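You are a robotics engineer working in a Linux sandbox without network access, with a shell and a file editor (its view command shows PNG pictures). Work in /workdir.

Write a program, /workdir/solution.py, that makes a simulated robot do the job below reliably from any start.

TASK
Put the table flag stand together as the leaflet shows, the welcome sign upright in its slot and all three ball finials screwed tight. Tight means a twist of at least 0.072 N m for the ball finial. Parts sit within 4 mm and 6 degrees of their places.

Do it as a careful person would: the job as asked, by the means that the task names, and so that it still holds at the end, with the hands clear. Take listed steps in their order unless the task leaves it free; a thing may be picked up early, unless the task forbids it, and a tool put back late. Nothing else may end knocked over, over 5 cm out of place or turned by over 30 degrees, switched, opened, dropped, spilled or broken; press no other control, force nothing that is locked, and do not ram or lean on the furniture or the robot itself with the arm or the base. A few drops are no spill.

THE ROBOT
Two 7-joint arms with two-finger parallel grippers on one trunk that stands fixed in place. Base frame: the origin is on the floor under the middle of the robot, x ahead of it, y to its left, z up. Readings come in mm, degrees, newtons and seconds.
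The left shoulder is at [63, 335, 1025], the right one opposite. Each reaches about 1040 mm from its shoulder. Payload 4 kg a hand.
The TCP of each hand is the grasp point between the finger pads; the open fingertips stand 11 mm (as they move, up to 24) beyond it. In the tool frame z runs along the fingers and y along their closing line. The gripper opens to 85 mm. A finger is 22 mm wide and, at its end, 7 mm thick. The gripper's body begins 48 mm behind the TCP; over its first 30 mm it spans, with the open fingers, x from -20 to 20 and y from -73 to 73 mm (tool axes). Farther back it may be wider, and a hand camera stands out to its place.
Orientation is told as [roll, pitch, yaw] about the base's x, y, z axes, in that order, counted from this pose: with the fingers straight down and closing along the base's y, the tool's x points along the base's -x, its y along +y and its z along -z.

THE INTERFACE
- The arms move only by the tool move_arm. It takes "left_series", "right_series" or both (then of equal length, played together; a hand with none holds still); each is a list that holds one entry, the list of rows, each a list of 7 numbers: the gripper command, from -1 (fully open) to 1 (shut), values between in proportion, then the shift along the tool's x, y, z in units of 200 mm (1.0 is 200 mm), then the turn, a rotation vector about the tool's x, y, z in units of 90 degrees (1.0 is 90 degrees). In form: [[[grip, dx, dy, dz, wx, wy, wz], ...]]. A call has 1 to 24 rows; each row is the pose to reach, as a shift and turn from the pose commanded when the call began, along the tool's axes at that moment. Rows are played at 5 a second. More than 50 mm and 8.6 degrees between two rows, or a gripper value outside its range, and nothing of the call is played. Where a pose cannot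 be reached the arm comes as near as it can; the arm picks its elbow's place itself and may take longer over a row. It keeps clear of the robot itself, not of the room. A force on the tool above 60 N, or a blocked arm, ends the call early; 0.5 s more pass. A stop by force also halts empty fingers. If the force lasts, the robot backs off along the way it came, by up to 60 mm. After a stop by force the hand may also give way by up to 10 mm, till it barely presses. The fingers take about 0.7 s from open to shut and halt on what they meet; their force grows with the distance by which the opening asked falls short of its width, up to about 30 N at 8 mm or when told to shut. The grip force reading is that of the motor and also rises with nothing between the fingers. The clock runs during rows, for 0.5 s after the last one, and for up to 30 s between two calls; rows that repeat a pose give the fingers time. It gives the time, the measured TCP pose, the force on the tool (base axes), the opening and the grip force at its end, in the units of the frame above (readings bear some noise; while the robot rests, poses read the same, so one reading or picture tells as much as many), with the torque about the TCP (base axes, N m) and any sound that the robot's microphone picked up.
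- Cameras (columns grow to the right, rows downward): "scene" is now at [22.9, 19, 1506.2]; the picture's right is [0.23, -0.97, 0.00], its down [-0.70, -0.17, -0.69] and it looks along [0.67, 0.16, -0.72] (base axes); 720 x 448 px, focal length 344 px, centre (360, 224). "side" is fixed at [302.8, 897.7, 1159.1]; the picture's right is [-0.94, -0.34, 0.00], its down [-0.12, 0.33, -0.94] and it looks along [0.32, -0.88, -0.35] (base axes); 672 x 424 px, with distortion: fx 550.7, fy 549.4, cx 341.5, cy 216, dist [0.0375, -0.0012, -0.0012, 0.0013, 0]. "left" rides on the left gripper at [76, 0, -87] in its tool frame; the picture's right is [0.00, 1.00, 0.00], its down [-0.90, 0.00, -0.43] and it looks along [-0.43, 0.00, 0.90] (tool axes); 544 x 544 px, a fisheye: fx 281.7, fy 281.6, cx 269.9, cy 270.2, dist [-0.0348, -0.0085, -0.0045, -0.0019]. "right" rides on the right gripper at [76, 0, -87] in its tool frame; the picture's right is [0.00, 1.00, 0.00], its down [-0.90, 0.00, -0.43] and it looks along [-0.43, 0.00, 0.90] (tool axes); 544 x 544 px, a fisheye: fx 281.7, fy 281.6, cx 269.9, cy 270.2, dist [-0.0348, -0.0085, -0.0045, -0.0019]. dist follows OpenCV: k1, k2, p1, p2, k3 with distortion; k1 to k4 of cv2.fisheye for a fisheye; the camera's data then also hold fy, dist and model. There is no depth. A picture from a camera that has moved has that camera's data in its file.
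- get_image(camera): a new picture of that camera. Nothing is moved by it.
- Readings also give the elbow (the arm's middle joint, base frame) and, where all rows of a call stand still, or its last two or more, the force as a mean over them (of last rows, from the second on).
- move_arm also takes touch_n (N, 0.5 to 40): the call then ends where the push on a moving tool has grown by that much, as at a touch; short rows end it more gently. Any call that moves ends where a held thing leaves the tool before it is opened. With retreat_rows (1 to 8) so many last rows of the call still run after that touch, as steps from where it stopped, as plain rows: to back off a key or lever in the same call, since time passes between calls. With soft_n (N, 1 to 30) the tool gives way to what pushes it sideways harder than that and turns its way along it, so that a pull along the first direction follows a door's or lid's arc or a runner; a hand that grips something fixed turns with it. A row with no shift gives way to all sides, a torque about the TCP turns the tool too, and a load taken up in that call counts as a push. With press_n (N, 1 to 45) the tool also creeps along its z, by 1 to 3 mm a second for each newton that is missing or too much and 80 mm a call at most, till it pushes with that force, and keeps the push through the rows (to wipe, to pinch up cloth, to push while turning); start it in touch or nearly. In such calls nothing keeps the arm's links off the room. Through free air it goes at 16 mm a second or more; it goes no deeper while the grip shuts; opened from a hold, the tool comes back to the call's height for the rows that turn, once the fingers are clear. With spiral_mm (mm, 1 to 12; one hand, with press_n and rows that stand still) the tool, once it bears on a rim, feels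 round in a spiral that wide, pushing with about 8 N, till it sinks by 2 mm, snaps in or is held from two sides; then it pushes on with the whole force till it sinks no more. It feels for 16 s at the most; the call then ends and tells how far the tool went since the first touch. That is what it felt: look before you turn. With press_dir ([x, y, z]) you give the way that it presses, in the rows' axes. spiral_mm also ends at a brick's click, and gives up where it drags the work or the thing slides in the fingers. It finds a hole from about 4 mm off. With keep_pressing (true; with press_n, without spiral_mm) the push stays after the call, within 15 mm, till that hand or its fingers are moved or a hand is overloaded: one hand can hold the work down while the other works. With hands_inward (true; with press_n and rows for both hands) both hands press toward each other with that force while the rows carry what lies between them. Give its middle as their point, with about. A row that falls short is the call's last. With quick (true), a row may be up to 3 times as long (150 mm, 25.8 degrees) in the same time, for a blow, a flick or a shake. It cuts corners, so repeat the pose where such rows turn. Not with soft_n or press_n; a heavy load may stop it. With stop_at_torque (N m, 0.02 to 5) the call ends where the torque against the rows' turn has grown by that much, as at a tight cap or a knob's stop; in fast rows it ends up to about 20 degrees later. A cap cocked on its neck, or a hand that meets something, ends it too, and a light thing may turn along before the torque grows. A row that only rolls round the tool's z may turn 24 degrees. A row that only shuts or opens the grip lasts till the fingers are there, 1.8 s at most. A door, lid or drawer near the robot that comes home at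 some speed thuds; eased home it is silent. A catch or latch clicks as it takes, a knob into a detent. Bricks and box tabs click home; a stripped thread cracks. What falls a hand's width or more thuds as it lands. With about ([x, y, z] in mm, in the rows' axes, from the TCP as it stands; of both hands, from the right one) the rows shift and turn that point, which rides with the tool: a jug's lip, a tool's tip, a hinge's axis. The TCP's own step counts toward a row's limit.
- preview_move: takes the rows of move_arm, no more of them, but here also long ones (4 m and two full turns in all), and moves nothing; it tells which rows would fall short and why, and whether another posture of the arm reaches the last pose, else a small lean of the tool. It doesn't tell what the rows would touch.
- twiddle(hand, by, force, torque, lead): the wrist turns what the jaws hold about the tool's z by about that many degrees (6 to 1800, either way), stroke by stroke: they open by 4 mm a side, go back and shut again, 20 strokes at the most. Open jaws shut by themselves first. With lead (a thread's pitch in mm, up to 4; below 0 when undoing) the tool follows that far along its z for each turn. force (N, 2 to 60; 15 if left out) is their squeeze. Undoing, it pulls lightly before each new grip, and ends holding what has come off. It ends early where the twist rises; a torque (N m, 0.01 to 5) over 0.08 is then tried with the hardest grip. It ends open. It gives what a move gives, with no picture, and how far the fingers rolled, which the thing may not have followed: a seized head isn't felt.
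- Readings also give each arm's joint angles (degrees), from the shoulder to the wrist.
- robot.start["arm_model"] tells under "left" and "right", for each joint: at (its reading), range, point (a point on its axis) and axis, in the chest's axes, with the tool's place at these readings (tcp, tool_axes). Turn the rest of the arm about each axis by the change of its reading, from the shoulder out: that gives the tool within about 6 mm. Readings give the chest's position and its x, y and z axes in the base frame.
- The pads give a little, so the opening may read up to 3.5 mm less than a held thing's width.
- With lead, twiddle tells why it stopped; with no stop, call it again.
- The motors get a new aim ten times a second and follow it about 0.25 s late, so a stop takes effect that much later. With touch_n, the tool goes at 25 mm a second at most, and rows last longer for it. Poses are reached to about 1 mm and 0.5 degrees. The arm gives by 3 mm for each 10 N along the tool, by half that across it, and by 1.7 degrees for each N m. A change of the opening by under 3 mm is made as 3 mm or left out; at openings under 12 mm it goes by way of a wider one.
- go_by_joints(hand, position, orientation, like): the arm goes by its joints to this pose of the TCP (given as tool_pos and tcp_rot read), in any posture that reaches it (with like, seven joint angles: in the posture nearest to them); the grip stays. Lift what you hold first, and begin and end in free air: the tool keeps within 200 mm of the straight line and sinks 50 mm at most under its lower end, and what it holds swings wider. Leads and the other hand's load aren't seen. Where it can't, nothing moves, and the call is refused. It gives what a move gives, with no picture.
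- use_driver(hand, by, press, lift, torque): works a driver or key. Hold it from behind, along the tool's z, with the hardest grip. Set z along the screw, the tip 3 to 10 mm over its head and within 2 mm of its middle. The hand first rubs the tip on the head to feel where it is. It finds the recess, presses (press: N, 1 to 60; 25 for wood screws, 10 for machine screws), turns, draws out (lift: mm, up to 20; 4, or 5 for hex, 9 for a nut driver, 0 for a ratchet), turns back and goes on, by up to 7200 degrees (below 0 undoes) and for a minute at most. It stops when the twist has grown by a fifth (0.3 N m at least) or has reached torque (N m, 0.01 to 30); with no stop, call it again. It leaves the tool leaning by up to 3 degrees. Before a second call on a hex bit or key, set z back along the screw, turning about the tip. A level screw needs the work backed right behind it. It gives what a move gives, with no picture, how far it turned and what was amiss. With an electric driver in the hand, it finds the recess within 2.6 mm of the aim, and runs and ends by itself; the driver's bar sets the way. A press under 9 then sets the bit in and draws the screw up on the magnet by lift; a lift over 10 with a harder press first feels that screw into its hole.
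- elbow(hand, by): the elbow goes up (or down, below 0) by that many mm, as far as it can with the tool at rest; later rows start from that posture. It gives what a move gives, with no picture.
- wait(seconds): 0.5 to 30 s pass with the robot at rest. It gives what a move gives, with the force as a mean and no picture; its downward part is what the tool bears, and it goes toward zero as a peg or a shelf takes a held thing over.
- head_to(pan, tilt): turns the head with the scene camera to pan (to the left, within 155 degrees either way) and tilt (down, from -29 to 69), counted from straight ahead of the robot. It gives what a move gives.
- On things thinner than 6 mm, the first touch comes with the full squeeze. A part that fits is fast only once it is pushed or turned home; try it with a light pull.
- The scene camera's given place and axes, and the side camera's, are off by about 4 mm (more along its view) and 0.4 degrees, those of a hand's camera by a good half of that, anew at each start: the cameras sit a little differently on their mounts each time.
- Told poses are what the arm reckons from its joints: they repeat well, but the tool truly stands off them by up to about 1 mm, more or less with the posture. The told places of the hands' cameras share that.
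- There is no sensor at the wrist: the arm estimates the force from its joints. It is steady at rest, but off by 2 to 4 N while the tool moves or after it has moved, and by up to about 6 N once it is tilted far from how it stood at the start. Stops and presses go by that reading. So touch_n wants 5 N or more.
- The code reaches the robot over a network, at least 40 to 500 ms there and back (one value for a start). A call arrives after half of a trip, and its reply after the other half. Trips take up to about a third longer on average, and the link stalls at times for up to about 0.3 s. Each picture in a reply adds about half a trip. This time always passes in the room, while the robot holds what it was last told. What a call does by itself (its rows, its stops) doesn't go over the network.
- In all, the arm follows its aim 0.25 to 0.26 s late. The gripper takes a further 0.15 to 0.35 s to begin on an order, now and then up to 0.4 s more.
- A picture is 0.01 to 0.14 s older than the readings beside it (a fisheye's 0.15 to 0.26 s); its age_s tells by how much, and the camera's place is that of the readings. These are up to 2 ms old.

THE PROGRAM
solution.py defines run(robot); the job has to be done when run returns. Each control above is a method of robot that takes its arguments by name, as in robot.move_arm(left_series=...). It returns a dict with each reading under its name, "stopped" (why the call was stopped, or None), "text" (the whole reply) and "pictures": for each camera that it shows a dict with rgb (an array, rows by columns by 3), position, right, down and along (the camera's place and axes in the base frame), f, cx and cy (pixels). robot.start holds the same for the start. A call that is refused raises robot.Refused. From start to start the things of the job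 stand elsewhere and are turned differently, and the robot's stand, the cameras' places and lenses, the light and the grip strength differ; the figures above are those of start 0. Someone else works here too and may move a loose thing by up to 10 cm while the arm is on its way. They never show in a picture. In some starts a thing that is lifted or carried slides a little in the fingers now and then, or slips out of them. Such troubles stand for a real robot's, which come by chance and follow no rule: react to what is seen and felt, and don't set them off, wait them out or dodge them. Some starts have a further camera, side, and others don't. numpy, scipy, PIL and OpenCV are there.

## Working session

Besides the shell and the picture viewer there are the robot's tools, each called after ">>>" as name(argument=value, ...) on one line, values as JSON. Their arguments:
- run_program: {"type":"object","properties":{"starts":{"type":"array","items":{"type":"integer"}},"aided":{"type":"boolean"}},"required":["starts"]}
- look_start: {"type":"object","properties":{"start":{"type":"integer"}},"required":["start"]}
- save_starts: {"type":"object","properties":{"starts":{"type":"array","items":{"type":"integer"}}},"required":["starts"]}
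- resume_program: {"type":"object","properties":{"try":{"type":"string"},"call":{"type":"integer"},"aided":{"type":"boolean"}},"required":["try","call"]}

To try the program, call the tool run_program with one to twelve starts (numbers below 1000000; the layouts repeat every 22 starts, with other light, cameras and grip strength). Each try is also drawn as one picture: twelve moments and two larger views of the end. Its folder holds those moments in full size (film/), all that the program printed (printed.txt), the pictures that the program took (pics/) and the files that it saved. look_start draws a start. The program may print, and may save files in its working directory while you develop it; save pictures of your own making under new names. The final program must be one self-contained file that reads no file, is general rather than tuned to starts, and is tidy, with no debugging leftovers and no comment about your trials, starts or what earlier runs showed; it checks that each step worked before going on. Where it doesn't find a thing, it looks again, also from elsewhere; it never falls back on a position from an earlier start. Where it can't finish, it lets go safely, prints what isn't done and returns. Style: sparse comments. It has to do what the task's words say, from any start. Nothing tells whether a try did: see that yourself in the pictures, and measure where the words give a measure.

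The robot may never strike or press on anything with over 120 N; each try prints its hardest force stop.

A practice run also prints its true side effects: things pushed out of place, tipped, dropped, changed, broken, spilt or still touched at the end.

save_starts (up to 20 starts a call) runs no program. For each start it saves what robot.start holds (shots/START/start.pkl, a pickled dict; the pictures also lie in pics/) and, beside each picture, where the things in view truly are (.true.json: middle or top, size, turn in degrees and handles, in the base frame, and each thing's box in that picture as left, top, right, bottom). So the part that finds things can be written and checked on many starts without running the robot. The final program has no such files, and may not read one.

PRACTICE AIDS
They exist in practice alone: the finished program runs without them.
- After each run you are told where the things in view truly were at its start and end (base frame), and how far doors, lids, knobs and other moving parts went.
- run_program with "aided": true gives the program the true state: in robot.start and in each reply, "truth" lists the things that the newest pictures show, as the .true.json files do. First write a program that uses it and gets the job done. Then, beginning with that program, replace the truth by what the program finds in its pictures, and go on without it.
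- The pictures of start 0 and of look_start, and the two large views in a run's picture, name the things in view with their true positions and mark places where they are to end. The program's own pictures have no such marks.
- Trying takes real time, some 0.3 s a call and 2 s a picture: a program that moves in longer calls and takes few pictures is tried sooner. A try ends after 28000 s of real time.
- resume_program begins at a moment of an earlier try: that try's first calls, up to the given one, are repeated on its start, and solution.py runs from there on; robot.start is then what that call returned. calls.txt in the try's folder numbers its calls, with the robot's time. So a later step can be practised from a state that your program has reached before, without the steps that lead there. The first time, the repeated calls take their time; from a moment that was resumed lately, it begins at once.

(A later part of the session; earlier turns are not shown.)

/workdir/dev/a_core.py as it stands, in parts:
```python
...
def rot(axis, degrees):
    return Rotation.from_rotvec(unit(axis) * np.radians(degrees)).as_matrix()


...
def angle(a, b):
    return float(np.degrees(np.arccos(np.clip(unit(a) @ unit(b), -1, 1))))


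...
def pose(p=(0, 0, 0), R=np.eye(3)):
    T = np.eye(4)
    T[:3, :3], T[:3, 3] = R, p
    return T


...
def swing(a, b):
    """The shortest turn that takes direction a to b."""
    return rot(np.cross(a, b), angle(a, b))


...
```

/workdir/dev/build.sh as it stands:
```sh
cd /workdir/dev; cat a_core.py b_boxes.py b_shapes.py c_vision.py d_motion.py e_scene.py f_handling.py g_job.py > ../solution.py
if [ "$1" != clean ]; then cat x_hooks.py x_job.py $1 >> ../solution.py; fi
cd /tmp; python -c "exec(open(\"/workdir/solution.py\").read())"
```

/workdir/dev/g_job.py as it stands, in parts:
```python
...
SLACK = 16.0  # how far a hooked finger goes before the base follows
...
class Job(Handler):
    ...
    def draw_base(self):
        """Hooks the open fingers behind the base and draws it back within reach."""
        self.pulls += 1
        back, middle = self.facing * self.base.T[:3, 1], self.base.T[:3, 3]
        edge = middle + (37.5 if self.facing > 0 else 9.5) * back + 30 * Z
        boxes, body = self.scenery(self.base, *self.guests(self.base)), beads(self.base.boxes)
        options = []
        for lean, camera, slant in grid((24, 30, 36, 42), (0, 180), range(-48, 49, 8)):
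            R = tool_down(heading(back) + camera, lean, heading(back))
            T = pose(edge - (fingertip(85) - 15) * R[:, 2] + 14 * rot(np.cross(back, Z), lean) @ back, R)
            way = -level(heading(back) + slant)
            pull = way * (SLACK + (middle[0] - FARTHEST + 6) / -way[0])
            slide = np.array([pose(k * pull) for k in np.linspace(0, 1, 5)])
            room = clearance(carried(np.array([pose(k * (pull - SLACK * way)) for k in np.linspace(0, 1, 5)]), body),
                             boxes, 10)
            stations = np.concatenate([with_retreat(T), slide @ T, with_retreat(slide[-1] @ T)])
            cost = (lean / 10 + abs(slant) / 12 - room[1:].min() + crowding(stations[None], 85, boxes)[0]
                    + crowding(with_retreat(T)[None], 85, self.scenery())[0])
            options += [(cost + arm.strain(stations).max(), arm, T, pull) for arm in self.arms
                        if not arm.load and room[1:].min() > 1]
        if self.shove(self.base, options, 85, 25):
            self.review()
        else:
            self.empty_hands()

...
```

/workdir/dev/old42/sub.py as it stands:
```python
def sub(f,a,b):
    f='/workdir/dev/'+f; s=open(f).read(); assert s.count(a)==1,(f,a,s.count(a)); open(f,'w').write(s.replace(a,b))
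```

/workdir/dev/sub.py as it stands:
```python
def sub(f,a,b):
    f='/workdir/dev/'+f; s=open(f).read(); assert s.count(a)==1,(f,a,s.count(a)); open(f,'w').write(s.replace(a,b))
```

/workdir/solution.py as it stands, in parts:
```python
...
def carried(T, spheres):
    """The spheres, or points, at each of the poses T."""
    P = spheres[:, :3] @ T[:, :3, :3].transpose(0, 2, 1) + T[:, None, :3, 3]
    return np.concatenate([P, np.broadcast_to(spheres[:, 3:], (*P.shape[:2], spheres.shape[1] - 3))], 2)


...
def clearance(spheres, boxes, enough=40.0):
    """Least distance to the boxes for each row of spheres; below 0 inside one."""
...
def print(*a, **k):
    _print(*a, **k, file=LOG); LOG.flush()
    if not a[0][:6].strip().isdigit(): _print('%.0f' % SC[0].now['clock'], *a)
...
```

```bash
cd /workdir/dev; export OMP_NUM_THREADS=1; cat > /tmp/e.py <<'E'
from sub import sub
sub('g_job.py','''            slide = np.array([pose(k * pull) for k in np.linspace(0, 1, 5)])
            room = clearance(carried(np.array([pose(k * (pull - SLACK * way)) for k in np.linspace(0, 1, 5)]), body),
                             boxes, 10)
''','''            slide, follows = (np.array([pose(shift) for shift in np.linspace(0, end, 5)])
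                              for end in (pull, pull - SLACK * way))
            room = clearance(carried(follows, body), boxes, 10)
''')
E
PYTHONPATH=. python /tmp/e.py; python tmove.py '(3,6,85)' pull; sh build.sh clean; awk 'length>120' ../solution.py; python -m pyflakes ../solution.py 2>&1 | head; grep -n -i -E "#|truth|open\(|pickle" ../solution.py | cut -c1-160; cat a_core.py; sed -n 1,30p b_shapes.py; sed -n 150,220p b_shapes.py
```

```text
3 True 2s [795.73 122.45] facing 1.0 pulll758
6 True 2s [786.4   66.91] facing 1.0 pulll758
85 True 2s [774.33 162.63] facing -1.0 pulll758
python3.13: No module named pyflakes
14:# ---------------------------------------------------------------- geometry
112:# -------------------------------------------------------------- kinematics
186:# ------------------------------------------------------------------- boxes
291:# ------------------------------------------------------------------ shapes
465:# Under the mast's top: the middle of the flag's sleeve, and the foot of a finial that is set on
510:# ------------------------------------------------------------------ vision
513:FALLEN = vec(40, 40)  # the play of a part that has fallen onto other things
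514:# log(red / green) and log(green / blue), counted from those of the table's wood
885:# ------------------------------------------------------------------ motion
1072:        self.span = vec(0, 0)  # the stretch of y where things have been seen, so that there is table
1084:# ----------------------------------------------------------------- looking
1094:CHAIR_BACK = box((765, 1500), (55, 800), (TABLE - 200, 990))  # past the table's left end, counted from the last thing
1360:# ------------------------------------------------------ picking and placing
1537:        if part not in self.flags:  # for the slim parts, one view tells less than the grasp itself
1623:            # A finial that has caught the stud takes the mast along in a light pull, once the arm's give is undone.
1761:# ----------------------------------------------------------------- the job
1765:SLACK = 16.0  # how far a hooked finger goes before the base follows
1767:# What the masts and flags will take up, counted from under the middle hole with y away from the robot
import copy
import itertools
from collections import namedtuple

import cv2
import numpy as np
from scipy.spatial.transform import Rotation

HANDS = ("left", "right")
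X, Y, Z = np.eye(3)
DOWN = np.diag([-1.0, 1.0, -1.0])


# ---------------------------------------------------------------- geometry

def vec(*v):
    return np.array(v, float)


def norm(v):
    return float(np.linalg.norm(v))


def unit(v):
    v = np.asarray(v, float)
    return v / (np.linalg.norm(v, axis=-1, keepdims=True) + 1e-12)


def rot(axis, degrees):
    return Rotation.from_rotvec(unit(axis) * np.radians(degrees)).as_matrix()


def rotvec(R):
    return Rotation.from_matrix(R).as_rotvec(degrees=True)


def from_rotvec(w):
    return Rotation.from_rotvec(np.array(w, float), degrees=True).as_matrix()


def angle(a, b):
    return float(np.degrees(np.arccos(np.clip(unit(a) @ unit(b), -1, 1))))


def heading(v):
    return float(np.degrees(np.arctan2(v[1], v[0])))


def level(degrees):
    return vec(np.cos(np.radians(degrees)), np.sin(np.radians(degrees)), 0)


def wrap(degrees):
    return (degrees + 180) % 360 - 180


def frame(z, x):
    z = unit(z)
    x = unit(x - (x @ z) * z)
    return np.column_stack([x, np.cross(z, x), z])


def pose(p=(0, 0, 0), R=np.eye(3)):
    T = np.eye(4)
    T[:3, :3], T[:3, 3] = R, p
    return T


def inv(T):
    return pose(-T[:3, :3].T @ T[:3, 3], T[:3, :3].T)


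def apply(T, points):
    return np.asarray(points, float) @ T[:3, :3].T + T[:3, 3]


def shifted(T, d):
    out = np.array(T)
    out[..., :3, 3] += d
    return out


def backed(T, distance):
    return shifted(T, -distance * T[..., :3, 2])


def turned(T, R, about):
    return pose(about + R @ (T[:3, 3] - about), R @ T[:3, :3])


def swing(a, b):
    """The shortest turn that takes direction a to b."""
    return rot(np.cross(a, b), angle(a, b))


def blend(A, B, t):
    w = rotvec(A[:3, :3].T @ B[:3, :3])
    return pose(A[:3, 3] + t * (B[:3, 3] - A[:3, 3]), A[:3, :3] @ from_rotvec(t * w))


def gap(A, B):
    return norm(A[:3, 3] - B[:3, 3]), norm(rotvec(A[:3, :3].T @ B[:3, :3]))


def tool_down(camera_heading, lean=0.0, lean_heading=None):
    """Tool axes with the fingers down; a lean swings them toward lean_heading."""
    R = frame(-Z, level(camera_heading))
    way = level(camera_heading if lean_heading is None else lean_heading)
    return rot(np.cross(way, Z), lean) @ R


# -------------------------------------------------------------- kinematics

def spin(axis, q):
    K = np.cross(np.eye(3), axis)
    q = np.radians(q)[:, None, None]
    return np.eye(3) + np.sin(q) * K + (1 - np.cos(q)) * (K @ K)


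class Chain:
    def __init__(self, model, chest):
        P, A = np.array(model["point"], float), unit(model["axis"])
        tcp, axes = np.array(model["tcp"], float), np.array(model["tool_axes"], float)
        for i, q in enumerate(model["at"]):
            R = rot(A[i], -q)
            P[i + 1:] = (P[i + 1:] - P[i]) @ R.T + P[i]
            A[i + 1:] = A[i + 1:] @ R.T
            tcp, axes = R @ (tcp - P[i]) + P[i], axes @ R.T
        self.points, self.axes = P + chest, np.round(A)
        self.tcp, self.tool = tcp + chest, np.round(axes.T)
        self.low, self.high = np.array(model["range"], float).T
        self.sign = self.axes.sum(1)
        self.shoulder = vec(*self.points[0, :2], self.points[1, 2])
        self.upper, self.fore, self.hand = np.diff([*self.points[1::2, 2], self.tcp[2]])

    def forward(self, q):
        n = len(q)
        R, p = np.tile(np.eye(3), (n, 1, 1)), np.tile(self.points[0], (n, 1))
        joints, axes = np.empty((n, 7, 3)), np.empty((n, 7, 3))
        for i, link in enumerate(np.diff([*self.points, self.tcp], axis=0)):
            joints[:, i], axes[:, i] = p, R @ self.axes[i]
            R = R @ spin(self.axes[i], q[:, i])
            p = p + R @ link
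        return p, R @ self.tool, joints, axes

    def refine(self, q, T, rounds=6):
        for i in range(rounds + 1):
            p, R, joints, axes = self.forward(q)
            turn = 0.5 * np.cross(R, T[..., :3, :3], axis=-2).sum(-1)
            err = np.concatenate([T[..., :3, 3] - p, 300 * turn], 1)
            if i < rounds:
                J = np.concatenate([np.cross(axes, p[:, None] - joints), 300 * axes], 2)
                step = J @ np.linalg.solve(J.transpose(0, 2, 1) @ J + 30 * np.eye(6), err[..., None])
                q = np.clip(q + np.clip(np.degrees(step[..., 0]), -15, 15), self.low, self.high)
        return q, np.linalg.norm(err, axis=1)

    def margin(self, q):
        return np.minimum(q - self.low, self.high - q).min(-1)

    def postures(self, T):
        """Joint angles that reach T, over the elbow's swing and both wrist branches."""
        reach = T[:3, 3] - self.hand * T[:3, 2] - self.shoulder
        d = norm(reach)
        if not 330 < d < self.upper + self.fore - 4:
            return np.empty((0, 7))
        F = frame(reach, Z)
        along = (d * d + self.upper ** 2 - self.fore ** 2) / (2 * d)
        around = np.radians(np.arange(-100, 101, 10.0))[:, None]
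        elbow = along * F[:, 2] + np.sqrt(self.upper ** 2 - along ** 2) * (
            np.cos(around) * F[:, 0] + np.sin(around) * F[:, 1])
        q, R = [], np.eye(3)
        for link in (elbow, reach - elbow, np.tile(T[:3, 2], (len(elbow), 1))):
            v = unit((link[:, None] @ R)[:, 0])
            q += [np.degrees(np.arctan2(v[:, 1], v[:, 0])), np.degrees(np.arccos(v[:, 2]))]
            R = R @ spin(Z, q[-2]) @ spin(Y, q[-1])
        x = (T[:3, :3] @ self.tool.T)[:, 0] @ R
        q = np.column_stack(q + [np.degrees(np.arctan2(x[:, 1], x[:, 0]))])
        q = wrap(np.vstack([q, q * [1, 1, 1, 1, 1, -1, 1] + [0, 0, 0, 0, 180, 0, 180]]) * self.sign)
        q = q[self.margin(q) > 0]
        if len(q):
            q, err = self.refine(q, T, 4)
            q = q[(err < 1) & (self.margin(q) > 3)]
        return q


# ------------------------------------------------------------------ shapes

TABLE = 740.0
UPRIGHT = np.eye(3)
ROLLS = range(0, 360, 15)


def block(x, y, z):
    return grid(x, y, z).astype(float)


def drum(radius, z, x=0.0, y=0.0):
    ring = radius * np.array([level(a) for a in range(0, 360, 12)])
    return np.vstack([ring + (x, y, height) for height in z])


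def ball(radius, z):
    return np.vstack([drum(radius * np.cos(a), [z + radius * np.sin(a)]) for a in np.linspace(-1.5, 1.5, 17)])


def diamond(half_x, half_z, y):
    return vec((-half_x, 0, 0), (0, 0, half_z), (half_x, 0, 0), (0, 0, -half_z)) + (36, y, 0)


class Shape:
    """Convex solids and flat marks for the edge fit, coloured probes for the search.

    rests lists the ways it can stand or lie, as (axes, height of the origin over the table);
                           for lean in range(-30, 31, 15)], 0 * Z, bite=1.5, slews=(15,))
    return shape


def flag_holder_shape():
    inside = np.vstack([grid((-47, 47), np.linspace(-95, 95, 5), (14,)), grid((-24, 0, 24), (-95, 95), (14,))])
    outside = inside + 13 * np.sign(inside) * (np.abs(inside) == (47, 95, -1))
    pegs = [("peg", drum(3, (14, 42), -34, y)) for y in (-70, 0, 70)]
    return Shape([("board", block((-52.5, 52.5), (-100, 100), (0, 14))), *pegs],
                 [("board", inside), ("-board", outside)], [(UPRIGHT, 0)])


def leaflet_shape():
    R = rot(X, -25)
    shape = Shape([("white", block((-210, 210), (0, 2), (0, 294)) @ R.T)],
                  [("white", np.vstack([grid(np.linspace(-200, 200, 9), (0,), (6, 20)),
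                                        grid((-203, 203), (0,), (50, 90, 130))]) @ R.T),
                   ("-white", np.vstack([grid((-222, 222), (0,), (10, 50, 90)) @ R.T,
                                         grid(np.linspace(-200, 200, 7), (-12,), (0,))]))],
                  [(UPRIGHT, 0)], play=(0.5, 0.5))
    shape.boxes = placed(pose(R=R), box((-210, 210), (0, 250), (0, 294)))
    return shape


HOLES = [vec(x, 14.1, 30) for x in (-90, 0, 90)]
SLOT = vec(0, -24.7, 16)
BALL = 21.0
# Under the mast's top: the middle of the flag's sleeve, and the foot of a finial that is set on
SLEEVE, ENGAGED = 34.5, 2.0
THREAD, PITCH = 5.0, 0.8
BASE, SIGN, FINIAL, LEAFLET = base_shape(), sign_shape(), finial_shape(), leaflet_shape()
SHORT_MAST, TALL_MAST, FLAG_HOLDER = mast_shape(0), mast_shape(35), flag_holder_shape()
PINK_FLAG, RED_FLAG, WHITE_FLAG = flag_shape("pink", "white"), flag_shape("red", "white"), flag_shape("white", "blue")
SIGN_HOLDER = Shape([("board", block((-60, 60), (-18, 18), (0, 8))), ("board", block((-55, 55), (-7, 7), (8, 16)))])
MAST_HOLDER = Shape([("board", block((-100, 100), (-35, 35), (0, 28)))])
OPEN_HAND = Shape([("dark", apply(B, block((-1, 1), (-1, 1), (-1, 1)) * B[3, :3])) for B in hand_boxes(50)])


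class Part:
    """A thing on the table, or riding on a host: another part or a hand."""

    def __init__(self, name, shape, T=None):
        self.name, self.shape, self.host, self.local = name, shape, None, T

    @property
    def T(self):
        return self.host.T @ self.local if self.host else self.local

    @T.setter
    def T(self, T):
        self.local = inv(self.host.T) @ T if self.host else T

    def rides_on(self, other):
        return self is other or isinstance(self.host, Part) and self.host.rides_on(other)

    def hand_to(self, host):
        T, self.host = self.T, host
        self.T = T

    @property
    def boxes(self):
        return NOTHING if self.local is None else placed(self.T, self.shape.boxes)

    @property
    def middle(self):
        return apply(self.T, self.shape.middle)


def top_of(mast):
    return mast.shape.corners[:, 2].max()
```

```bash
cd /workdir/dev; export OMP_NUM_THREADS=1; python - <<'E'
import ast,re,collections
src=open('/workdir/solution.py').read(); t=ast.parse(src)
uses=collections.Counter()
for n in ast.walk(t):
    if isinstance(n,ast.Name) and isinstance(n.ctx,ast.Load): uses[n.id]+=1
    if isinstance(n,ast.Attribute) and isinstance(n.ctx,ast.Load): uses[n.attr]+=1
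for n in ast.walk(t):
    if isinstance(n,(ast.FunctionDef,ast.ClassDef)) and not uses[n.name] and not n.name.startswith('__'): print('def',n.name)
    if isinstance(n,ast.Name) and isinstance(n.ctx,ast.Store) and not uses[n.id] and n.id!='_': print('name',n.id,n.lineno)
    if isinstance(n,ast.Attribute) and isinstance(n.ctx,ast.Store) and not uses[n.attr]: print('attr',n.attr,n.lineno)
for f in ast.walk(t):
    if isinstance(f,ast.FunctionDef):
        loads={n.id for n in ast.walk(f) if isinstance(n,ast.Name) and isinstance(n.ctx,ast.Load)}
        st={n.id for n in ast.walk(f) if isinstance(n,ast.Name) and isinstance(n.ctx,ast.Store)}|{a.arg for a in f.args.args}
        if st-loads-{'_','self'}: print(f.name,st-loads-{'_','self'})
E
```

```text
def swing
def run
```

```bash
cd /workdir/dev; export OMP_NUM_THREADS=1; cat > /tmp/e.py <<'E'
from sub import sub
sub('a_core.py','''def swing(a, b):
    """The shortest turn that takes direction a to b."""
    return rot(np.cross(a, b), angle(a, b))


''','')
sub('a_core.py','''import copy
import itertools''','''"""Puts the table flag stand together: the sign, three masts, three flags and three ball finials.

The parts are found, and followed into their seats, by fitting their shapes to the hand cameras' pictures.
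"""
import copy
import itertools''')
E
PYTHONPATH=. python /tmp/e.py; sh build.sh clean; cp ../solution.py /workdir/dev/final_v1.py; md5sum ../solution.py; wc -l ../solution.py; head -8 ../solution.py; tail -5 ../solution.py
```

```text
ced62de25648ebf287c39cc82ef10c5b  ../solution.py
2099 ../solution.py
"""Puts the table flag stand together: the sign, three masts, three flags and three ball finials.

The parts are found, and followed into their seats, by fitting their shapes to the hand cameras' pictures.
"""
import copy
import itertools
from collections import namedtuple

        print("The flag stand is together.")
    else:
        undone = [f"the {part.name} isn't mounted" for part in job.pieces if not part.rides_on(job.base)]
        undone += ["a finial isn't tight" for finial in job.finials if finial not in job.tight]
        print("Not done:", "; ".join(undone or ["the flags' direction isn't confirmed"]))
```

>>> run_program(starts=[200,201,202,203,204,205,206,207,208,209,210,211])

```text
start 200: the program ran to its end; ended at 2266 s after 1131 calls; force stops 0; side effects: none; picture: runs/045_start200/film.png
truly, at the start (base frame, mm): flag stand base middle [742.0, 93.0, 755.0], turned -82.0 degrees; short mast middle [551.0, 339.0, 816.0], turned 0.0 degrees; pink flag middle [734.0, -124.0, 781.0], turned -19.0 degrees; tall mast middle [691.0, 338.0, 833.0], turned 0.0 degrees; red flag middle [659.0, 25.0, 767.0], turned 94.0 degrees; short mast middle [621.0, 339.0, 816.0], turned 0.0 degrees; white flag middle [606.0, -198.0, 767.0], turned 4.0 degrees; welcome sign middle [617.0, 114.0, 766.0], turned -83.0 degrees; ball finial middle [533.0, 108.0, 749.0], turned 148.0 degrees; ball finial middle [810.0, -78.0, 749.0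], turned 57.0 degrees; ball finial middle [674.0, 249.0, 749.0], turned 93.0 degrees; mast holder middle [621.0, 339.0, 754.0], turned -90.0 degrees; sign holder middle [617.0, 114.0, 748.0], turned -83.0 degrees; flag holder middle [655.0, -113.0, 761.0], turned -90.0 degrees
truly, at the end (base frame, mm): flag stand base middle [742.0, 93.0, 755.0], turned -82.0 degrees; short mast middle [744.0, 184.0, 818.0], turned -32.0 degrees; pink flag middle [749.0, 149.0, 851.0], turned -83.0 degrees; tall mast middle [757.0, 95.0, 835.0], turned -105.0 degrees; red flag middle [761.0, 61.0, 886.0], turned -82.0 degrees; short mast middle [768.0, 5.0, 818.0], turned -93.0 degrees; white flag middle [773.0, -29.0, 851.0], turned -83.0 degrees; welcome sign middle [718.0, 89.0, 766.0], turned -82.0 degrees; ball finial middle [744.0, 183.0, 894.0], turned 86.0 degrees; ball finial middle [768.0, 5.0, 894.0], turned 93.0 degrees; ball finial middle [757.0, 95.0, 929.0], turned 109.0 degrees; mast holder middle [621.0, 339.0, 754.0], turned -90.0 degrees
Could not put the white flag on: the white flag can't be placed as it is held
Could not put a finial on: the ball finial isn't where it was
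The flag stand is together.

start 201: the program ran to its end; ended at 2366 s after 1123 calls; force stops 0; side effects: none; picture: runs/045_start201/film.png
truly, at the start (base frame, mm): flag stand base middle [737.0, 83.0, 755.0], turned -96.0 degrees; short mast middle [620.0, 363.0, 816.0], turned -10.0 degrees; pink flag middle [530.0, 190.0, 767.0], turned 142.0 degrees; tall mast middle [758.0, 338.0, 833.0], turned -10.0 degrees; red flag middle [638.0, -129.0, 781.0], turned -95.0 degrees; short mast middle [689.0, 350.0, 816.0], turned -10.0 degrees; white flag middle [595.0, -35.0, 767.0], turned -20.0 degrees; welcome sign middle [612.0, 131.0, 766.0], turned -98.0 degrees; ball finial middle [627.0, 251.0, 749.0], turned 50.0 degrees; ball finial middle [723.0, 241.0, 749.0], turned -98.0 degrees; ball finial middle [553.0, 47.0, 749.0], turned -53.0 degrees; mast holder middle [689.0, 350.0, 754.0], turned -100.0 degrees; sign holder middle [612.0, 131.0, 748.0], turned -98.0 degrees; flag holder middle [641.0, -127.0, 761.0], turned -90.0 degrees
truly, at the end (base frame, mm): flag stand base middle [737.0, 83.0, 755.0], turned -96.0 degrees; short mast middle [743.0, -8.0, 818.0], turned -100.0 degrees; pink flag middle [757.0, 136.0, 851.0], turned -96.0 degrees; tall mast middle [752.0, 81.0, 835.0], turned -63.0 degrees; red flag middle [748.0, 47.0, 886.0], turned -96.0 degrees; short mast middle [760.0, 171.0, 818.0], turned -135.0 degrees; white flag middle [739.0, -43.0, 851.0], turned -96.0 degrees; welcome sign middle [712.0, 86.0, 766.0], turned -96.0 degrees; ball finial middle [760.0, 171.0, 894.0], turned 118.0 degrees; ball finial middle [752.0, 81.0, 929.0], turned 99.0 degrees; ball finial middle [743.0, -8.0, 894.0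], turned 127.0 degrees; mast holder middle [689.0, 350.0, 754.0], turned -100.0 degrees
Could not put the white flag on: stopped (left hand): the held thing left the tool; the commanded pose is now the measured one
The flag stand is together.

start 202: the program ran to its end; ended at 2661 s after 1119 calls; force stops 0; side effects: none; picture: runs/045_start202/film.png
truly, at the start (base frame, mm): flag stand base middle [739.0, 78.0, 755.0], turned -94.0 degrees; short mast middle [576.0, 373.0, 816.0], turned -15.0 degrees; pink flag middle [544.0, -4.0, 767.0], turned -7.0 degrees; tall mast middle [711.0, 337.0, 833.0], turned -15.0 degrees; red flag middle [537.0, 179.0, 767.0], turned 11.0 degrees; short mast middle [644.0, 355.0, 816.0], turned -15.0 degrees; white flag middle [779.0, -168.0, 744.0], turned -77.0 degrees; welcome sign middle [652.0, 144.0, 766.0], turned -94.0 degrees; ball finial middle [630.0, -6.0, 749.0], turned -6.0 degrees; ball finial middle [739.0, 262.0, 749.0], turned -140.0 degrees; ball finial middle [541.0, 248.0, 749.0], turned -159.0 degrees; flag holder middle [639.0, -138.0, 761.0], turned -83.0 degrees; sign holder middle [652.0, 144.0, 748.0], turned -94.0 degrees; mast holder middle [644.0, 355.0, 754.0], turned -105.0 degrees
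truly, at the end (base frame, mm): flag stand base middle [739.0, 78.0, 755.0], turned -94.0 degrees; short mast middle [747.0, -13.0, 818.0], turned -93.0 degrees; pink flag middle [757.0, 131.0, 851.0], turned -93.0 degrees; tall mast middle [753.0, 76.0, 835.0], turned -15.0 degrees; red flag middle [751.0, 41.0, 886.0], turned -94.0 degrees; short mast middle [759.0, 166.0, 818.0], turned -86.0 degrees; white flag middle [745.0, -48.0, 851.0], turned -94.0 degrees; welcome sign middle [715.0, 79.0, 766.0], turned -94.0 degrees; ball finial middle [759.0, 166.0, 894.0], turned 74.0 degrees; ball finial middle [747.0, -13.0, 894.0], turned 45.0 degrees; ball finial middle [753.0, 76.0, 929.0], turned 91.0 degrees; mast holder middle [644.0, 355.0, 754.0], turned -105.0 degrees
Could not put a finial on: the ball finial isn't where it was
The flag stand is together.

start 203: the program ran to its end; ended at 2119 s after 1017 calls; force stops 0; side effects: none; picture: runs/045_start203/film.png
truly, at the start (base frame, mm): flag stand base middle [714.0, 102.0, 755.0], turned -89.0 degrees; short mast middle [558.0, 332.0, 816.0], turned -3.0 degrees; pink flag middle [661.0, -138.0, 781.0], turned -96.0 degrees; tall mast middle [698.0, 325.0, 833.0], turned -3.0 degrees; red flag middle [788.0, 88.0, 767.0], turned 92.0 degrees; short mast middle [628.0, 328.0, 816.0], turned -3.0 degrees; white flag middle [602.0, 133.0, 767.0], turned -71.0 degrees; welcome sign middle [635.0, 118.0, 766.0], turned -88.0 degrees; ball finial middle [562.0, 0.0, 749.0], turned -95.0 degrees; ball finial middle [590.0, 214.0, 749.0], turned -85.0 degrees; ball finial middle [531.0, 102.0, 749.0], turned -94.0 degrees; mast holder middle [628.0, 328.0, 754.0], turned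 -93.0 degrees; sign holder middle [635.0, 118.0, 748.0], turned -88.0 degrees; flag holder middle [668.0, -104.0, 761.0], turned -96.0 degrees
truly, at the end (base frame, mm): flag stand base middle [714.0, 102.0, 755.0], turned -89.0 degrees; short mast middle [727.0, 193.0, 818.0], turned 29.0 degrees; pink flag middle [753.0, 168.0, 851.0], turned -43.0 degrees; tall mast middle [729.0, 103.0, 835.0], turned -37.0 degrees; red flag middle [755.0, 78.0, 886.0], turned -44.0 degrees; short mast middle [805.0, 3.0, 748.0], turned -148.0 degrees; white flag middle [788.0, -43.0, 752.0], turned -153.0 degrees; welcome sign middle [690.0, 101.0, 766.0], turned -89.0 degrees; ball finial middle [562.0, 0.0, 749.0], turned -95.0 degrees; ball finial middle [596.0, 14.0, 749.0], turned 84.0 degrees; ball finial middle [531.0, 102.0, 749.0], turned -94.0 degrees; mast holder middle [628.0, 329.0, 754.0], turned -93.0 degrees
Could not bring the red flag forward: stopped (left hand): the held thing left the tool; the commanded pose is now the measured one
Could not put a finial on: the ball finial isn't seen in its place
Could not turn the white flag aside: the fingers closed to 0 mm
Could not set a mast: there is no grasp for the short mast
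Could not set a mast: there is no grasp for the short mast
Could not set a mast: there is no grasp for the short mast
Could not set a mast: there is no grasp for the short mast
Could not set a mast: there is no grasp for the short mast
Not done: the short mast isn't mounted; the white flag isn't mounted; the ball finial isn't mounted; the ball finial isn't mounted; the ball finial isn't mounted; a finial isn't tight; a finial isn't tight; a finial isn't tight

start 204: the program ran to its end; ended at 2246 s after 1060 calls; force stops 0; side effects: none; picture: runs/045_start204/film.png
truly, at the start (base frame, mm): flag stand base middle [718.0, 127.0, 755.0], turned -90.0 degrees; short mast middle [550.0, 327.0, 816.0], turned -4.0 degrees; pink flag middle [600.0, -134.0, 744.0], turned -105.0 degrees; tall mast middle [690.0, 318.0, 833.0], turned -4.0 degrees; red flag middle [697.0, -47.0, 767.0], turned 178.0 degrees; short mast middle [620.0, 323.0, 816.0], turned -4.0 degrees; white flag middle [756.0, -152.0, 781.0], turned 9.0 degrees; welcome sign middle [639.0, 94.0, 766.0], turned -90.0 degrees; ball finial middle [792.0, 240.0, 749.0], turned 56.0 degrees; ball finial middle [534.0, -92.0, 749.0], turned -56.0 degrees; ball finial middle [562.0, 190.0, 749.0], turned 4.0 degrees; mast holder middle [620.0, 323.0, 754.0], turned -94.0 degrees; sign holder middle [639.0, 94.0, 748.0], turned -90.0 degrees; flag holder middle [732.0, -169.0, 761.0], turned -102.0 degrees
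truly, at the end (base frame, mm): flag stand base middle [718.0, 127.0, 755.0], turned -90.0 degrees; short mast middle [733.0, 217.0, 818.0], turned -77.0 degrees; pink flag middle [733.0, 182.0, 851.0], turned -91.0 degrees; tall mast middle [733.0, 127.0, 835.0], turned 69.0 degrees; red flag middle [732.0, 92.0, 886.0], turned -91.0 degrees; short mast middle [732.0, 37.0, 818.0], turned -40.0 degrees; white flag middle [732.0, 2.0, 851.0], turned -90.0 degrees; welcome sign middle [693.0, 127.0, 766.0], turned -90.0 degrees; ball finial middle [733.0, 127.0, 929.0], turned 125.0 degrees; ball finial middle [732.0, 37.0, 894.0], turned 138.0 degrees; ball finial middle [733.0, 217.0, 894.0], turned 102.0 degrees; mast holder middle [620.0, 323.0, 754.0], turned -94.0 degrees
The flag stand is together.

start 205: the program ran to its end; ended at 2295 s after 1056 calls; force stops 0; side effects: none; picture: runs/045_start205/film.png
truly, at the start (base frame, mm): flag stand base middle [712.0, 164.0, 755.0], turned -95.0 degrees; short mast middle [672.0, 410.0, 816.0], turned 0.0 degrees; pink flag middle [803.0, 28.0, 767.0], turned -73.0 degrees; tall mast middle [812.0, 411.0, 833.0], turned 0.0 degrees; red flag middle [642.0, -217.0, 767.0], turned -60.0 degrees; short mast middle [742.0, 411.0, 816.0], turned 0.0 degrees; white flag middle [561.0, 7.0, 767.0], turned -6.0 degrees; welcome sign middle [592.0, 196.0, 766.0], turned -87.0 degrees; ball finial middle [625.0, 312.0, 749.0], turned 105.0 degrees; ball finial middle [536.0, 170.0, 749.0], turned -175.0 degrees; ball finial middle [551.0, 306.0, 749.0], turned -10.0 degrees; sign holder middle [592.0, 196.0, 748.0], turned -87.0 degrees; flag holder middle [735.0, -127.0, 761.0],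 turned -92.0 degrees; mast holder middle [742.0, 411.0, 754.0], turned -90.0 degrees
truly, at the end (base frame, mm): flag stand base middle [712.0, 164.0, 755.0], turned -95.0 degrees; short mast middle [735.0, 253.0, 818.0], turned -71.0 degrees; pink flag middle [732.0, 218.0, 851.0], turned -96.0 degrees; tall mast middle [726.0, 163.0, 835.0], turned -88.0 degrees; red flag middle [723.0, 128.0, 886.0], turned -95.0 degrees; short mast middle [719.0, 74.0, 818.0], turned -85.0 degrees; white flag middle [715.0, 39.0, 851.0], turned -95.0 degrees; welcome sign middle [688.0, 167.0, 766.0], turned -95.0 degrees; ball finial middle [719.0, 74.0, 894.0], turned 77.0 degrees; ball finial middle [735.0, 253.0, 894.0], turned 82.0 degrees; ball finial middle [726.0, 163.0, 929.0], turned 64.0 degrees; sign holder middle [592.0, 196.0, 748.0], turned -87.0 degrees; mast holder middle [742.0, 411.0, 754.0], turned -90.0 degrees
The flag stand is together.

start 206: the program ran to its end; ended at 2022 s after 1022 calls; force stops 0; side effects: none; picture: runs/045_start206/film.png
truly, at the start (base frame, mm): flag stand base middle [753.0, 43.0, 755.0], turned -101.0 degrees; short mast middle [552.0, 230.0, 816.0], turned 2.0 degrees; pink flag middle [562.0, -248.0, 767.0], turned -120.0 degrees; tall mast middle [692.0, 236.0, 833.0], turned 2.0 degrees; red flag middle [592.0, -119.0, 775.0], turned -68.0 degrees; short mast middle [622.0, 233.0, 816.0], turned 2.0 degrees; white flag middle [548.0, 44.0, 767.0], turned -136.0 degrees; welcome sign middle [645.0, 15.0, 766.0], turned -96.0 degrees; ball finial middle [728.0, 331.0, 749.0], turned 72.0 degrees; ball finial middle [547.0, 135.0, 749.0], turned -27.0 degrees; ball finial middle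 [634.0, 122.0, 749.0], turned 13.0 degrees; mast holder middle [622.0, 233.0, 754.0], turned -88.0 degrees; flag holder middle [690.0, -212.0, 761.0], turned -95.0 degrees; sign holder middle [645.0, 15.0, 748.0], turned -96.0 degrees
truly, at the end (base frame, mm): flag stand base middle [753.0, 43.0, 755.0], turned -101.0 degrees; short mast middle [784.0, 129.0, 818.0], turned 8.0 degrees; pink flag middle [777.0, 95.0, 851.0], turned -101.0 degrees; tall mast middle [768.0, 41.0, 835.0], turned -148.0 degrees; red flag middle [760.0, 7.0, 886.0], turned -102.0 degrees; short mast middle [750.0, -48.0, 818.0], turned -32.0 degrees; white flag middle [744.0, -83.0, 851.0], turned -101.0 degrees; welcome sign middle [729.0, 48.0, 766.0], turned -101.0 degrees; ball finial middle [784.0, 129.0, 894.0], turned 86.0 degrees; ball finial middle [750.0, -48.0, 894.0], turned 121.0 degrees; ball finial middle [768.0, 41.0, 929.0], turned 82.0 degrees; mast holder middle [622.0, 233.0, 754.0], turned -88.0 degrees
The flag stand is together.

start 207: the program ran to its end; ended at 2687 s after 1135 calls; force stops 0; side effects: none; picture: runs/045_start207/film.png
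truly, at the start (base frame, mm): flag stand base middle [726.0, 119.0, 755.0], turned -90.0 degrees; short mast middle [546.0, 301.0, 816.0], turned -2.0 degrees; pink flag middle [669.0, 102.0, 755.0], turned 104.0 degrees; tall mast middle [686.0, 297.0, 833.0], turned -2.0 degrees; red flag middle [642.0, -165.0, 781.0], turned -90.0 degrees; short mast middle [616.0, 299.0, 816.0], turned -2.0 degrees; white flag middle [593.0, -15.0, 767.0], turned -173.0 degrees; welcome sign middle [615.0, 107.0, 766.0], turned -78.0 degrees; ball finial middle [569.0, 220.0, 749.0], turned -126.0 degrees; ball finial middle [544.0, 374.0, 749.0], turned 14.0 degrees; ball finial middle [520.0, 187.0, 749.0], turned -72.0 degrees; mast holder middle [616.0, 299.0, 754.0], turned -92.0 degrees; sign holder middle [615.0, 107.0, 748.0], turned -78.0 degrees; flag holder middle [698.0, -136.0, 761.0], turned -102.0 degrees
truly, at the end (base frame, mm): flag stand base middle [726.0, 119.0, 755.0], turned -90.0 degrees; short mast middle [740.0, 29.0, 818.0], turned 45.0 degrees; pink flag middle [740.0, 174.0, 851.0], turned -91.0 degrees; tall mast middle [741.0, 119.0, 835.0], turned -39.0 degrees; red flag middle [741.0, 84.0, 886.0], turned -90.0 degrees; short mast middle [740.0, 209.0, 818.0], turned -69.0 degrees; white flag middle [740.0, -6.0, 851.0], turned -90.0 degrees; welcome sign middle [701.0, 119.0, 766.0], turned -90.0 degrees; ball finial middle [740.0, 29.0, 894.0], turned 131.0 degrees; ball finial middle [740.0, 209.0, 894.0], turned 106.0 degrees; ball finial middle [741.0, 119.0, 929.0], turned 97.0 degrees; mast holder middle [616.0, 299.0, 754.0], turned -92.0 degrees
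Could not put the red flag on: the red flag has moved
The flag stand is together.

start 208: the program ran to its end; ended at 2252 s after 1098 calls; force stops 0; side effects: none; picture: runs/045_start208/film.png
truly, at the start (base frame, mm): flag stand base middle [737.0, 129.0, 755.0], turned 90.0 degrees; short mast middle [596.0, 306.0, 816.0], turned 13.0 degrees; pink flag middle [783.0, -214.0, 767.0], turned 42.0 degrees; tall mast middle [732.0, 338.0, 833.0], turned 13.0 degrees; red flag middle [644.0, -167.0, 781.0], turned 34.0 degrees; short mast middle [664.0, 322.0, 816.0], turned 13.0 degrees; white flag middle [639.0, 194.0, 767.0], turned 8.0 degrees; welcome sign middle [637.0, 5.0, 766.0], turned -92.0 degrees; ball finial middle [593.0, 111.0, 749.0], turned 166.0 degrees; ball finial middle [816.0, 184.0, 749.0], turned -20.0 degrees; ball finial middle [779.0, -31.0, 749.0], turned 178.0 degrees; mast holder middle [664.0, 322.0, 754.0], turned -77.0 degrees; flag holder middle [662.0, -152.0, 761.0], turned -95.0 degrees; sign holder middle [637.0, 5.0, 748.0], turned -92.0 degrees
truly, at the end (base frame, mm): flag stand base middle [738.0, 129.0, 755.0], turned 90.0 degrees; short mast middle [723.0, 39.0, 818.0], turned 82.0 degrees; pink flag middle [723.0, 74.0, 851.0], turned 90.0 degrees; tall mast middle [723.0, 129.0, 835.0], turned 17.0 degrees; red flag middle [724.0, 164.0, 886.0], turned 89.0 degrees; short mast middle [724.0, 219.0, 818.0], turned 76.0 degrees; white flag middle [724.0, 254.0, 851.0], turned 90.0 degrees; welcome sign middle [762.0, 129.0, 766.0], turned -91.0 degrees; ball finial middle [723.0, 129.0, 929.0], turned -178.0 degrees; ball finial middle [724.0, 219.0, 894.0], turned -171.0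 degrees; ball finial middle [723.0, 39.0, 894.0], turned 175.0 degrees; mast holder middle [664.0, 322.0, 754.0], turned -77.0 degrees
Could not put the red flag on: the red flag can't be placed as it is held
The flag stand is together.

start 209: the program ran to its end; ended at 2301 s after 1101 calls; force stops 0; side effects: none; picture: runs/045_start209/film.png
truly, at the start (base frame, mm): flag stand base middle [749.0, 96.0, 755.0], turned -85.0 degrees; short mast middle [620.0, 369.0, 816.0], turned -11.0 degrees; pink flag middle [693.0, -205.0, 767.0], turned -36.0 degrees; tall mast middle [757.0, 343.0, 833.0], turned -11.0 degrees; red flag middle [528.0, -35.0, 767.0], turned -178.0 degrees; short mast middle [688.0, 356.0, 816.0], turned -11.0 degrees; white flag middle [777.0, -139.0, 744.0], turned 15.0 degrees; welcome sign middle [614.0, 57.0, 766.0], turned -106.0 degrees; ball finial middle [575.0, 166.0, 749.0], turned -9.0 degrees; ball finial middle [773.0, 256.0, 749.0], turned -7.0 degrees; ball finial middle [631.0, 164.0, 749.0], turned 167.0 degrees; flag holder middle [627.0, -98.0, 761.0], turned -92.0 degrees; sign holder middle [614.0, 57.0, 748.0], turned -106.0 degrees
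truly, at the end (base frame, mm): flag stand base middle [749.0, 97.0, 755.0], turned -85.0 degrees; short mast middle [772.0, 8.0, 818.0], turned -132.0 degrees; pink flag middle [759.0, 154.0, 851.0], turned -84.0 degrees; tall mast middle [763.0, 98.0, 835.0], turned 31.0 degrees; red flag middle [766.0, 63.0, 886.0], turned -85.0 degrees; short mast middle [756.0, 188.0, 818.0], turned -163.0 degrees; white flag middle [775.0, -26.0, 851.0], turned -85.0 degrees; welcome sign middle [724.0, 95.0, 766.0], turned 95.0 degrees; ball finial middle [763.0, 98.0, 929.0], turned 150.0 degrees; ball finial middle [772.0, 8.0, 894.0], turned 60.0 degrees; ball finial middle [756.0, 188.0, 894.0], turned 86.0 degrees; mast holder middle [688.0, 356.0, 754.0], turned -101.0 degrees
The flag stand is together.

start 210: the program ran to its end; ended at 4679 s after 2331 calls; force stops 0; side effects: flags finial0 on the floor; picture: runs/045_start210/film.png
truly, at the start (base frame, mm): flag stand base middle [706.0, -6.0, 755.0], turned 89.0 degrees; short mast middle [634.0, 201.0, 816.0], turned 29.0 degrees; pink flag middle [716.0, -293.0, 767.0], turned 3.0 degrees; tall mast middle [756.0, 269.0, 833.0], turned 29.0 degrees; red flag middle [591.0, -127.0, 744.0], turned 9.0 degrees; short mast middle [695.0, 235.0, 816.0], turned 29.0 degrees; white flag middle [756.0, -215.0, 781.0], turned 0.0 degrees; welcome sign middle [590.0, -32.0, 766.0], turned -102.0 degrees; ball finial middle [817.0, 109.0, 749.0], turned -84.0 degrees; ball finial middle [594.0, 116.0, 749.0], turned 62.0 degrees; ball finial middle [550.0, 240.0, 749.0], turned 43.0 degrees; flag holder middle [669.0, -206.0, 761.0], turned -87.0 degrees; sign holder middle [590.0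, -32.0, 748.0], turned -102.0 degrees
truly, at the end (base frame, mm): flag stand base middle [706.0, -6.0, 755.0], turned 89.0 degrees; short mast middle [689.0, -95.0, 818.0], turned -22.0 degrees; pink flag middle [715.0, -71.0, 851.0], turned 43.0 degrees; tall mast middle [692.0, -5.0, 835.0], turned 42.0 degrees; red flag middle [692.0, 30.0, 886.0], turned 89.0 degrees; short mast middle [694.0, 85.0, 818.0], turned 60.0 degrees; white flag middle [695.0, 119.0, 851.0], turned 88.0 degrees; welcome sign middle [730.0, -6.0, 766.0], turned -91.0 degrees; ball finial middle [626.0, 214.0, 9.0], turned 18.0 degrees; ball finial middle [694.0, 85.0, 894.0], turned -138.0 degrees; ball finial middle [692.0, -5.0, 929.0], turned 177.0 degrees
Could not put a finial on: stopped (right hand): the held thing left the tool; the commanded pose is now the measured one
Could not put a finial on: the ball finial isn't to be found
Could not put a finial on: the ball finial isn't to be found
Could not put a finial on: the ball finial isn't to be found
Could not put a finial on: there is no grasp for the ball finial
Could not put a finial on: the ball finial isn't to be found
Could not put a finial on: the ball finial isn't to be found
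Could not put a finial on: the ball finial isn't to be found
Not done: the ball finial isn't mounted; a finial isn't tight

start 211: the program ran to its end; ended at 6191 s after 2594 calls; force stops 0; side effects: flags white on the floor; picture: runs/045_start211/film.png
truly, at the start (base frame, mm): flag stand base middle [738.0, 30.0, 755.0], turned 107.0 degrees; short mast middle [607.0, 224.0, 816.0], turned 1.0 degrees; pink flag middle [775.0, -249.0, 767.0], turned -93.0 degrees; tall mast middle [747.0, 226.0, 833.0], turned 1.0 degrees; red flag middle [540.0, -258.0, 767.0], turned -84.0 degrees; short mast middle [677.0, 225.0, 816.0], turned 1.0 degrees; white flag middle [529.0, -100.0, 767.0], turned -39.0 degrees; welcome sign middle [591.0, 33.0, 766.0], turned -77.0 degrees; ball finial middle [525.0, 171.0, 749.0], turned 35.0 degrees; ball finial middle [670.0, -132.0, 749.0], turned 15.0 degrees; ball finial middle [528.0, -25.0, 749.0], turned 48.0 degrees; flag holder middle [649.0, -242.0, 761.0], turned -87.0 degrees; sign holder middle [591.0, 33.0, 748.0], turned -77.0 degrees
truly, at the end (base frame, mm): flag stand base middle [738.0, 30.0, 755.0], turned 107.0 degrees; short mast middle [750.0, -60.0, 818.0], turned -168.0 degrees; pink flag middle [766.0, -28.0, 851.0], turned 64.0 degrees; tall mast middle [724.0, 26.0, 835.0], turned 14.0 degrees; red flag middle [749.0, 52.0, 886.0], turned 47.0 degrees; short mast middle [697.0, 112.0, 818.0], turned 35.0 degrees; white flag middle [564.0, -246.0, 4.0], turned -173.0 degrees; welcome sign middle [761.0, 37.0, 766.0], turned -73.0 degrees; ball finial middle [525.0, 171.0, 749.0], turned 35.0 degrees; ball finial middle [670.0, -132.0, 749.0], turned 15.0 degrees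; ball finial middle [528.0, -25.0, 749.0], turned 48.0 degrees; flag holder middle [649.0, -242.0, 761.0], turned -87.0 degrees; mast holder middle [677.0, 225.0, 754.0], turned -89.0 degrees
Could not put the white flag on: the white flag isn't to be found
Could not put the white flag on: the white flag isn't to be found
Could not put the pink flag on: stopped in row 6 (right hand): the held thing left the tool; the commanded pose is now the measured one
Could not put the pink flag on: stopped (right hand): the held thing left the tool; the commanded pose is now the measured one
Could not put the white flag on: the white flag isn't to be found
Could not put the white flag on: there is no grasp for the white flag
Could not put the white flag on: the white flag isn't to be found
Could not put the white flag on: there is no grasp for the white flag
Could not put the white flag on: there is no grasp for the white flag
Could not put the white flag on: there is no grasp for the white flag
Could not put the white flag on: the white flag isn't to be found
Could not put the white flag on: the white flag isn't to be found
Could not put the white flag on: the white flag isn't to be found
Not done: the white flag isn't mounted; the ball finial isn't mounted; the ball finial isn't mounted; the ball finial isn't mounted; a finial isn't tight; a finial isn't tight; a finial isn't tight
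```

```bash
cd /workdir/runs; ls 045_start211 045_start211/film; ls 045_start211/pics | head -8; ls 045_start211/pics | wc -l; cat 045_start211/pics/$(ls 045_start211/pics | grep json | sed -n 5p); head -5 045_start211/calls.txt
```

```text
045_start211:
calls.txt
film
film.png
pics
printed.txt
solution.py

045_start211/film:
00_0s.png
01_122s.png
02_249s.png
03_598s.png
04_1024s.png
05_1560s.png
06_2133s.png
07_2916s.png
08_3588s.png
09_4413s.png
10_5151s.png
11_6191s.png
000_left.json
000_left.png
000_right.json
000_right.png
000_scene.json
000_scene.png
000_side.json
000_side.png
1262
{"position": [743.2, 420.1, 1100.3], "right": [-0.0023, -1.0, 0.0017], "down": [-0.9999, 0.0023, 0.0102], "along": [-0.0102, -0.0017, -0.9999], "f": 281.7, "cx": 269.9, "cy": 270.2, "fy": 281.6, "dist": [-0.0348, -0.0085, -0.0045, -0.0019], "model": "fisheye", "age_s": 0.236}1 7.7 s go_by_joints
2 16.5 s go_by_joints
3 17.9 s wait
4 18.5 s get_image
5 21.9 s go_by_joints
```

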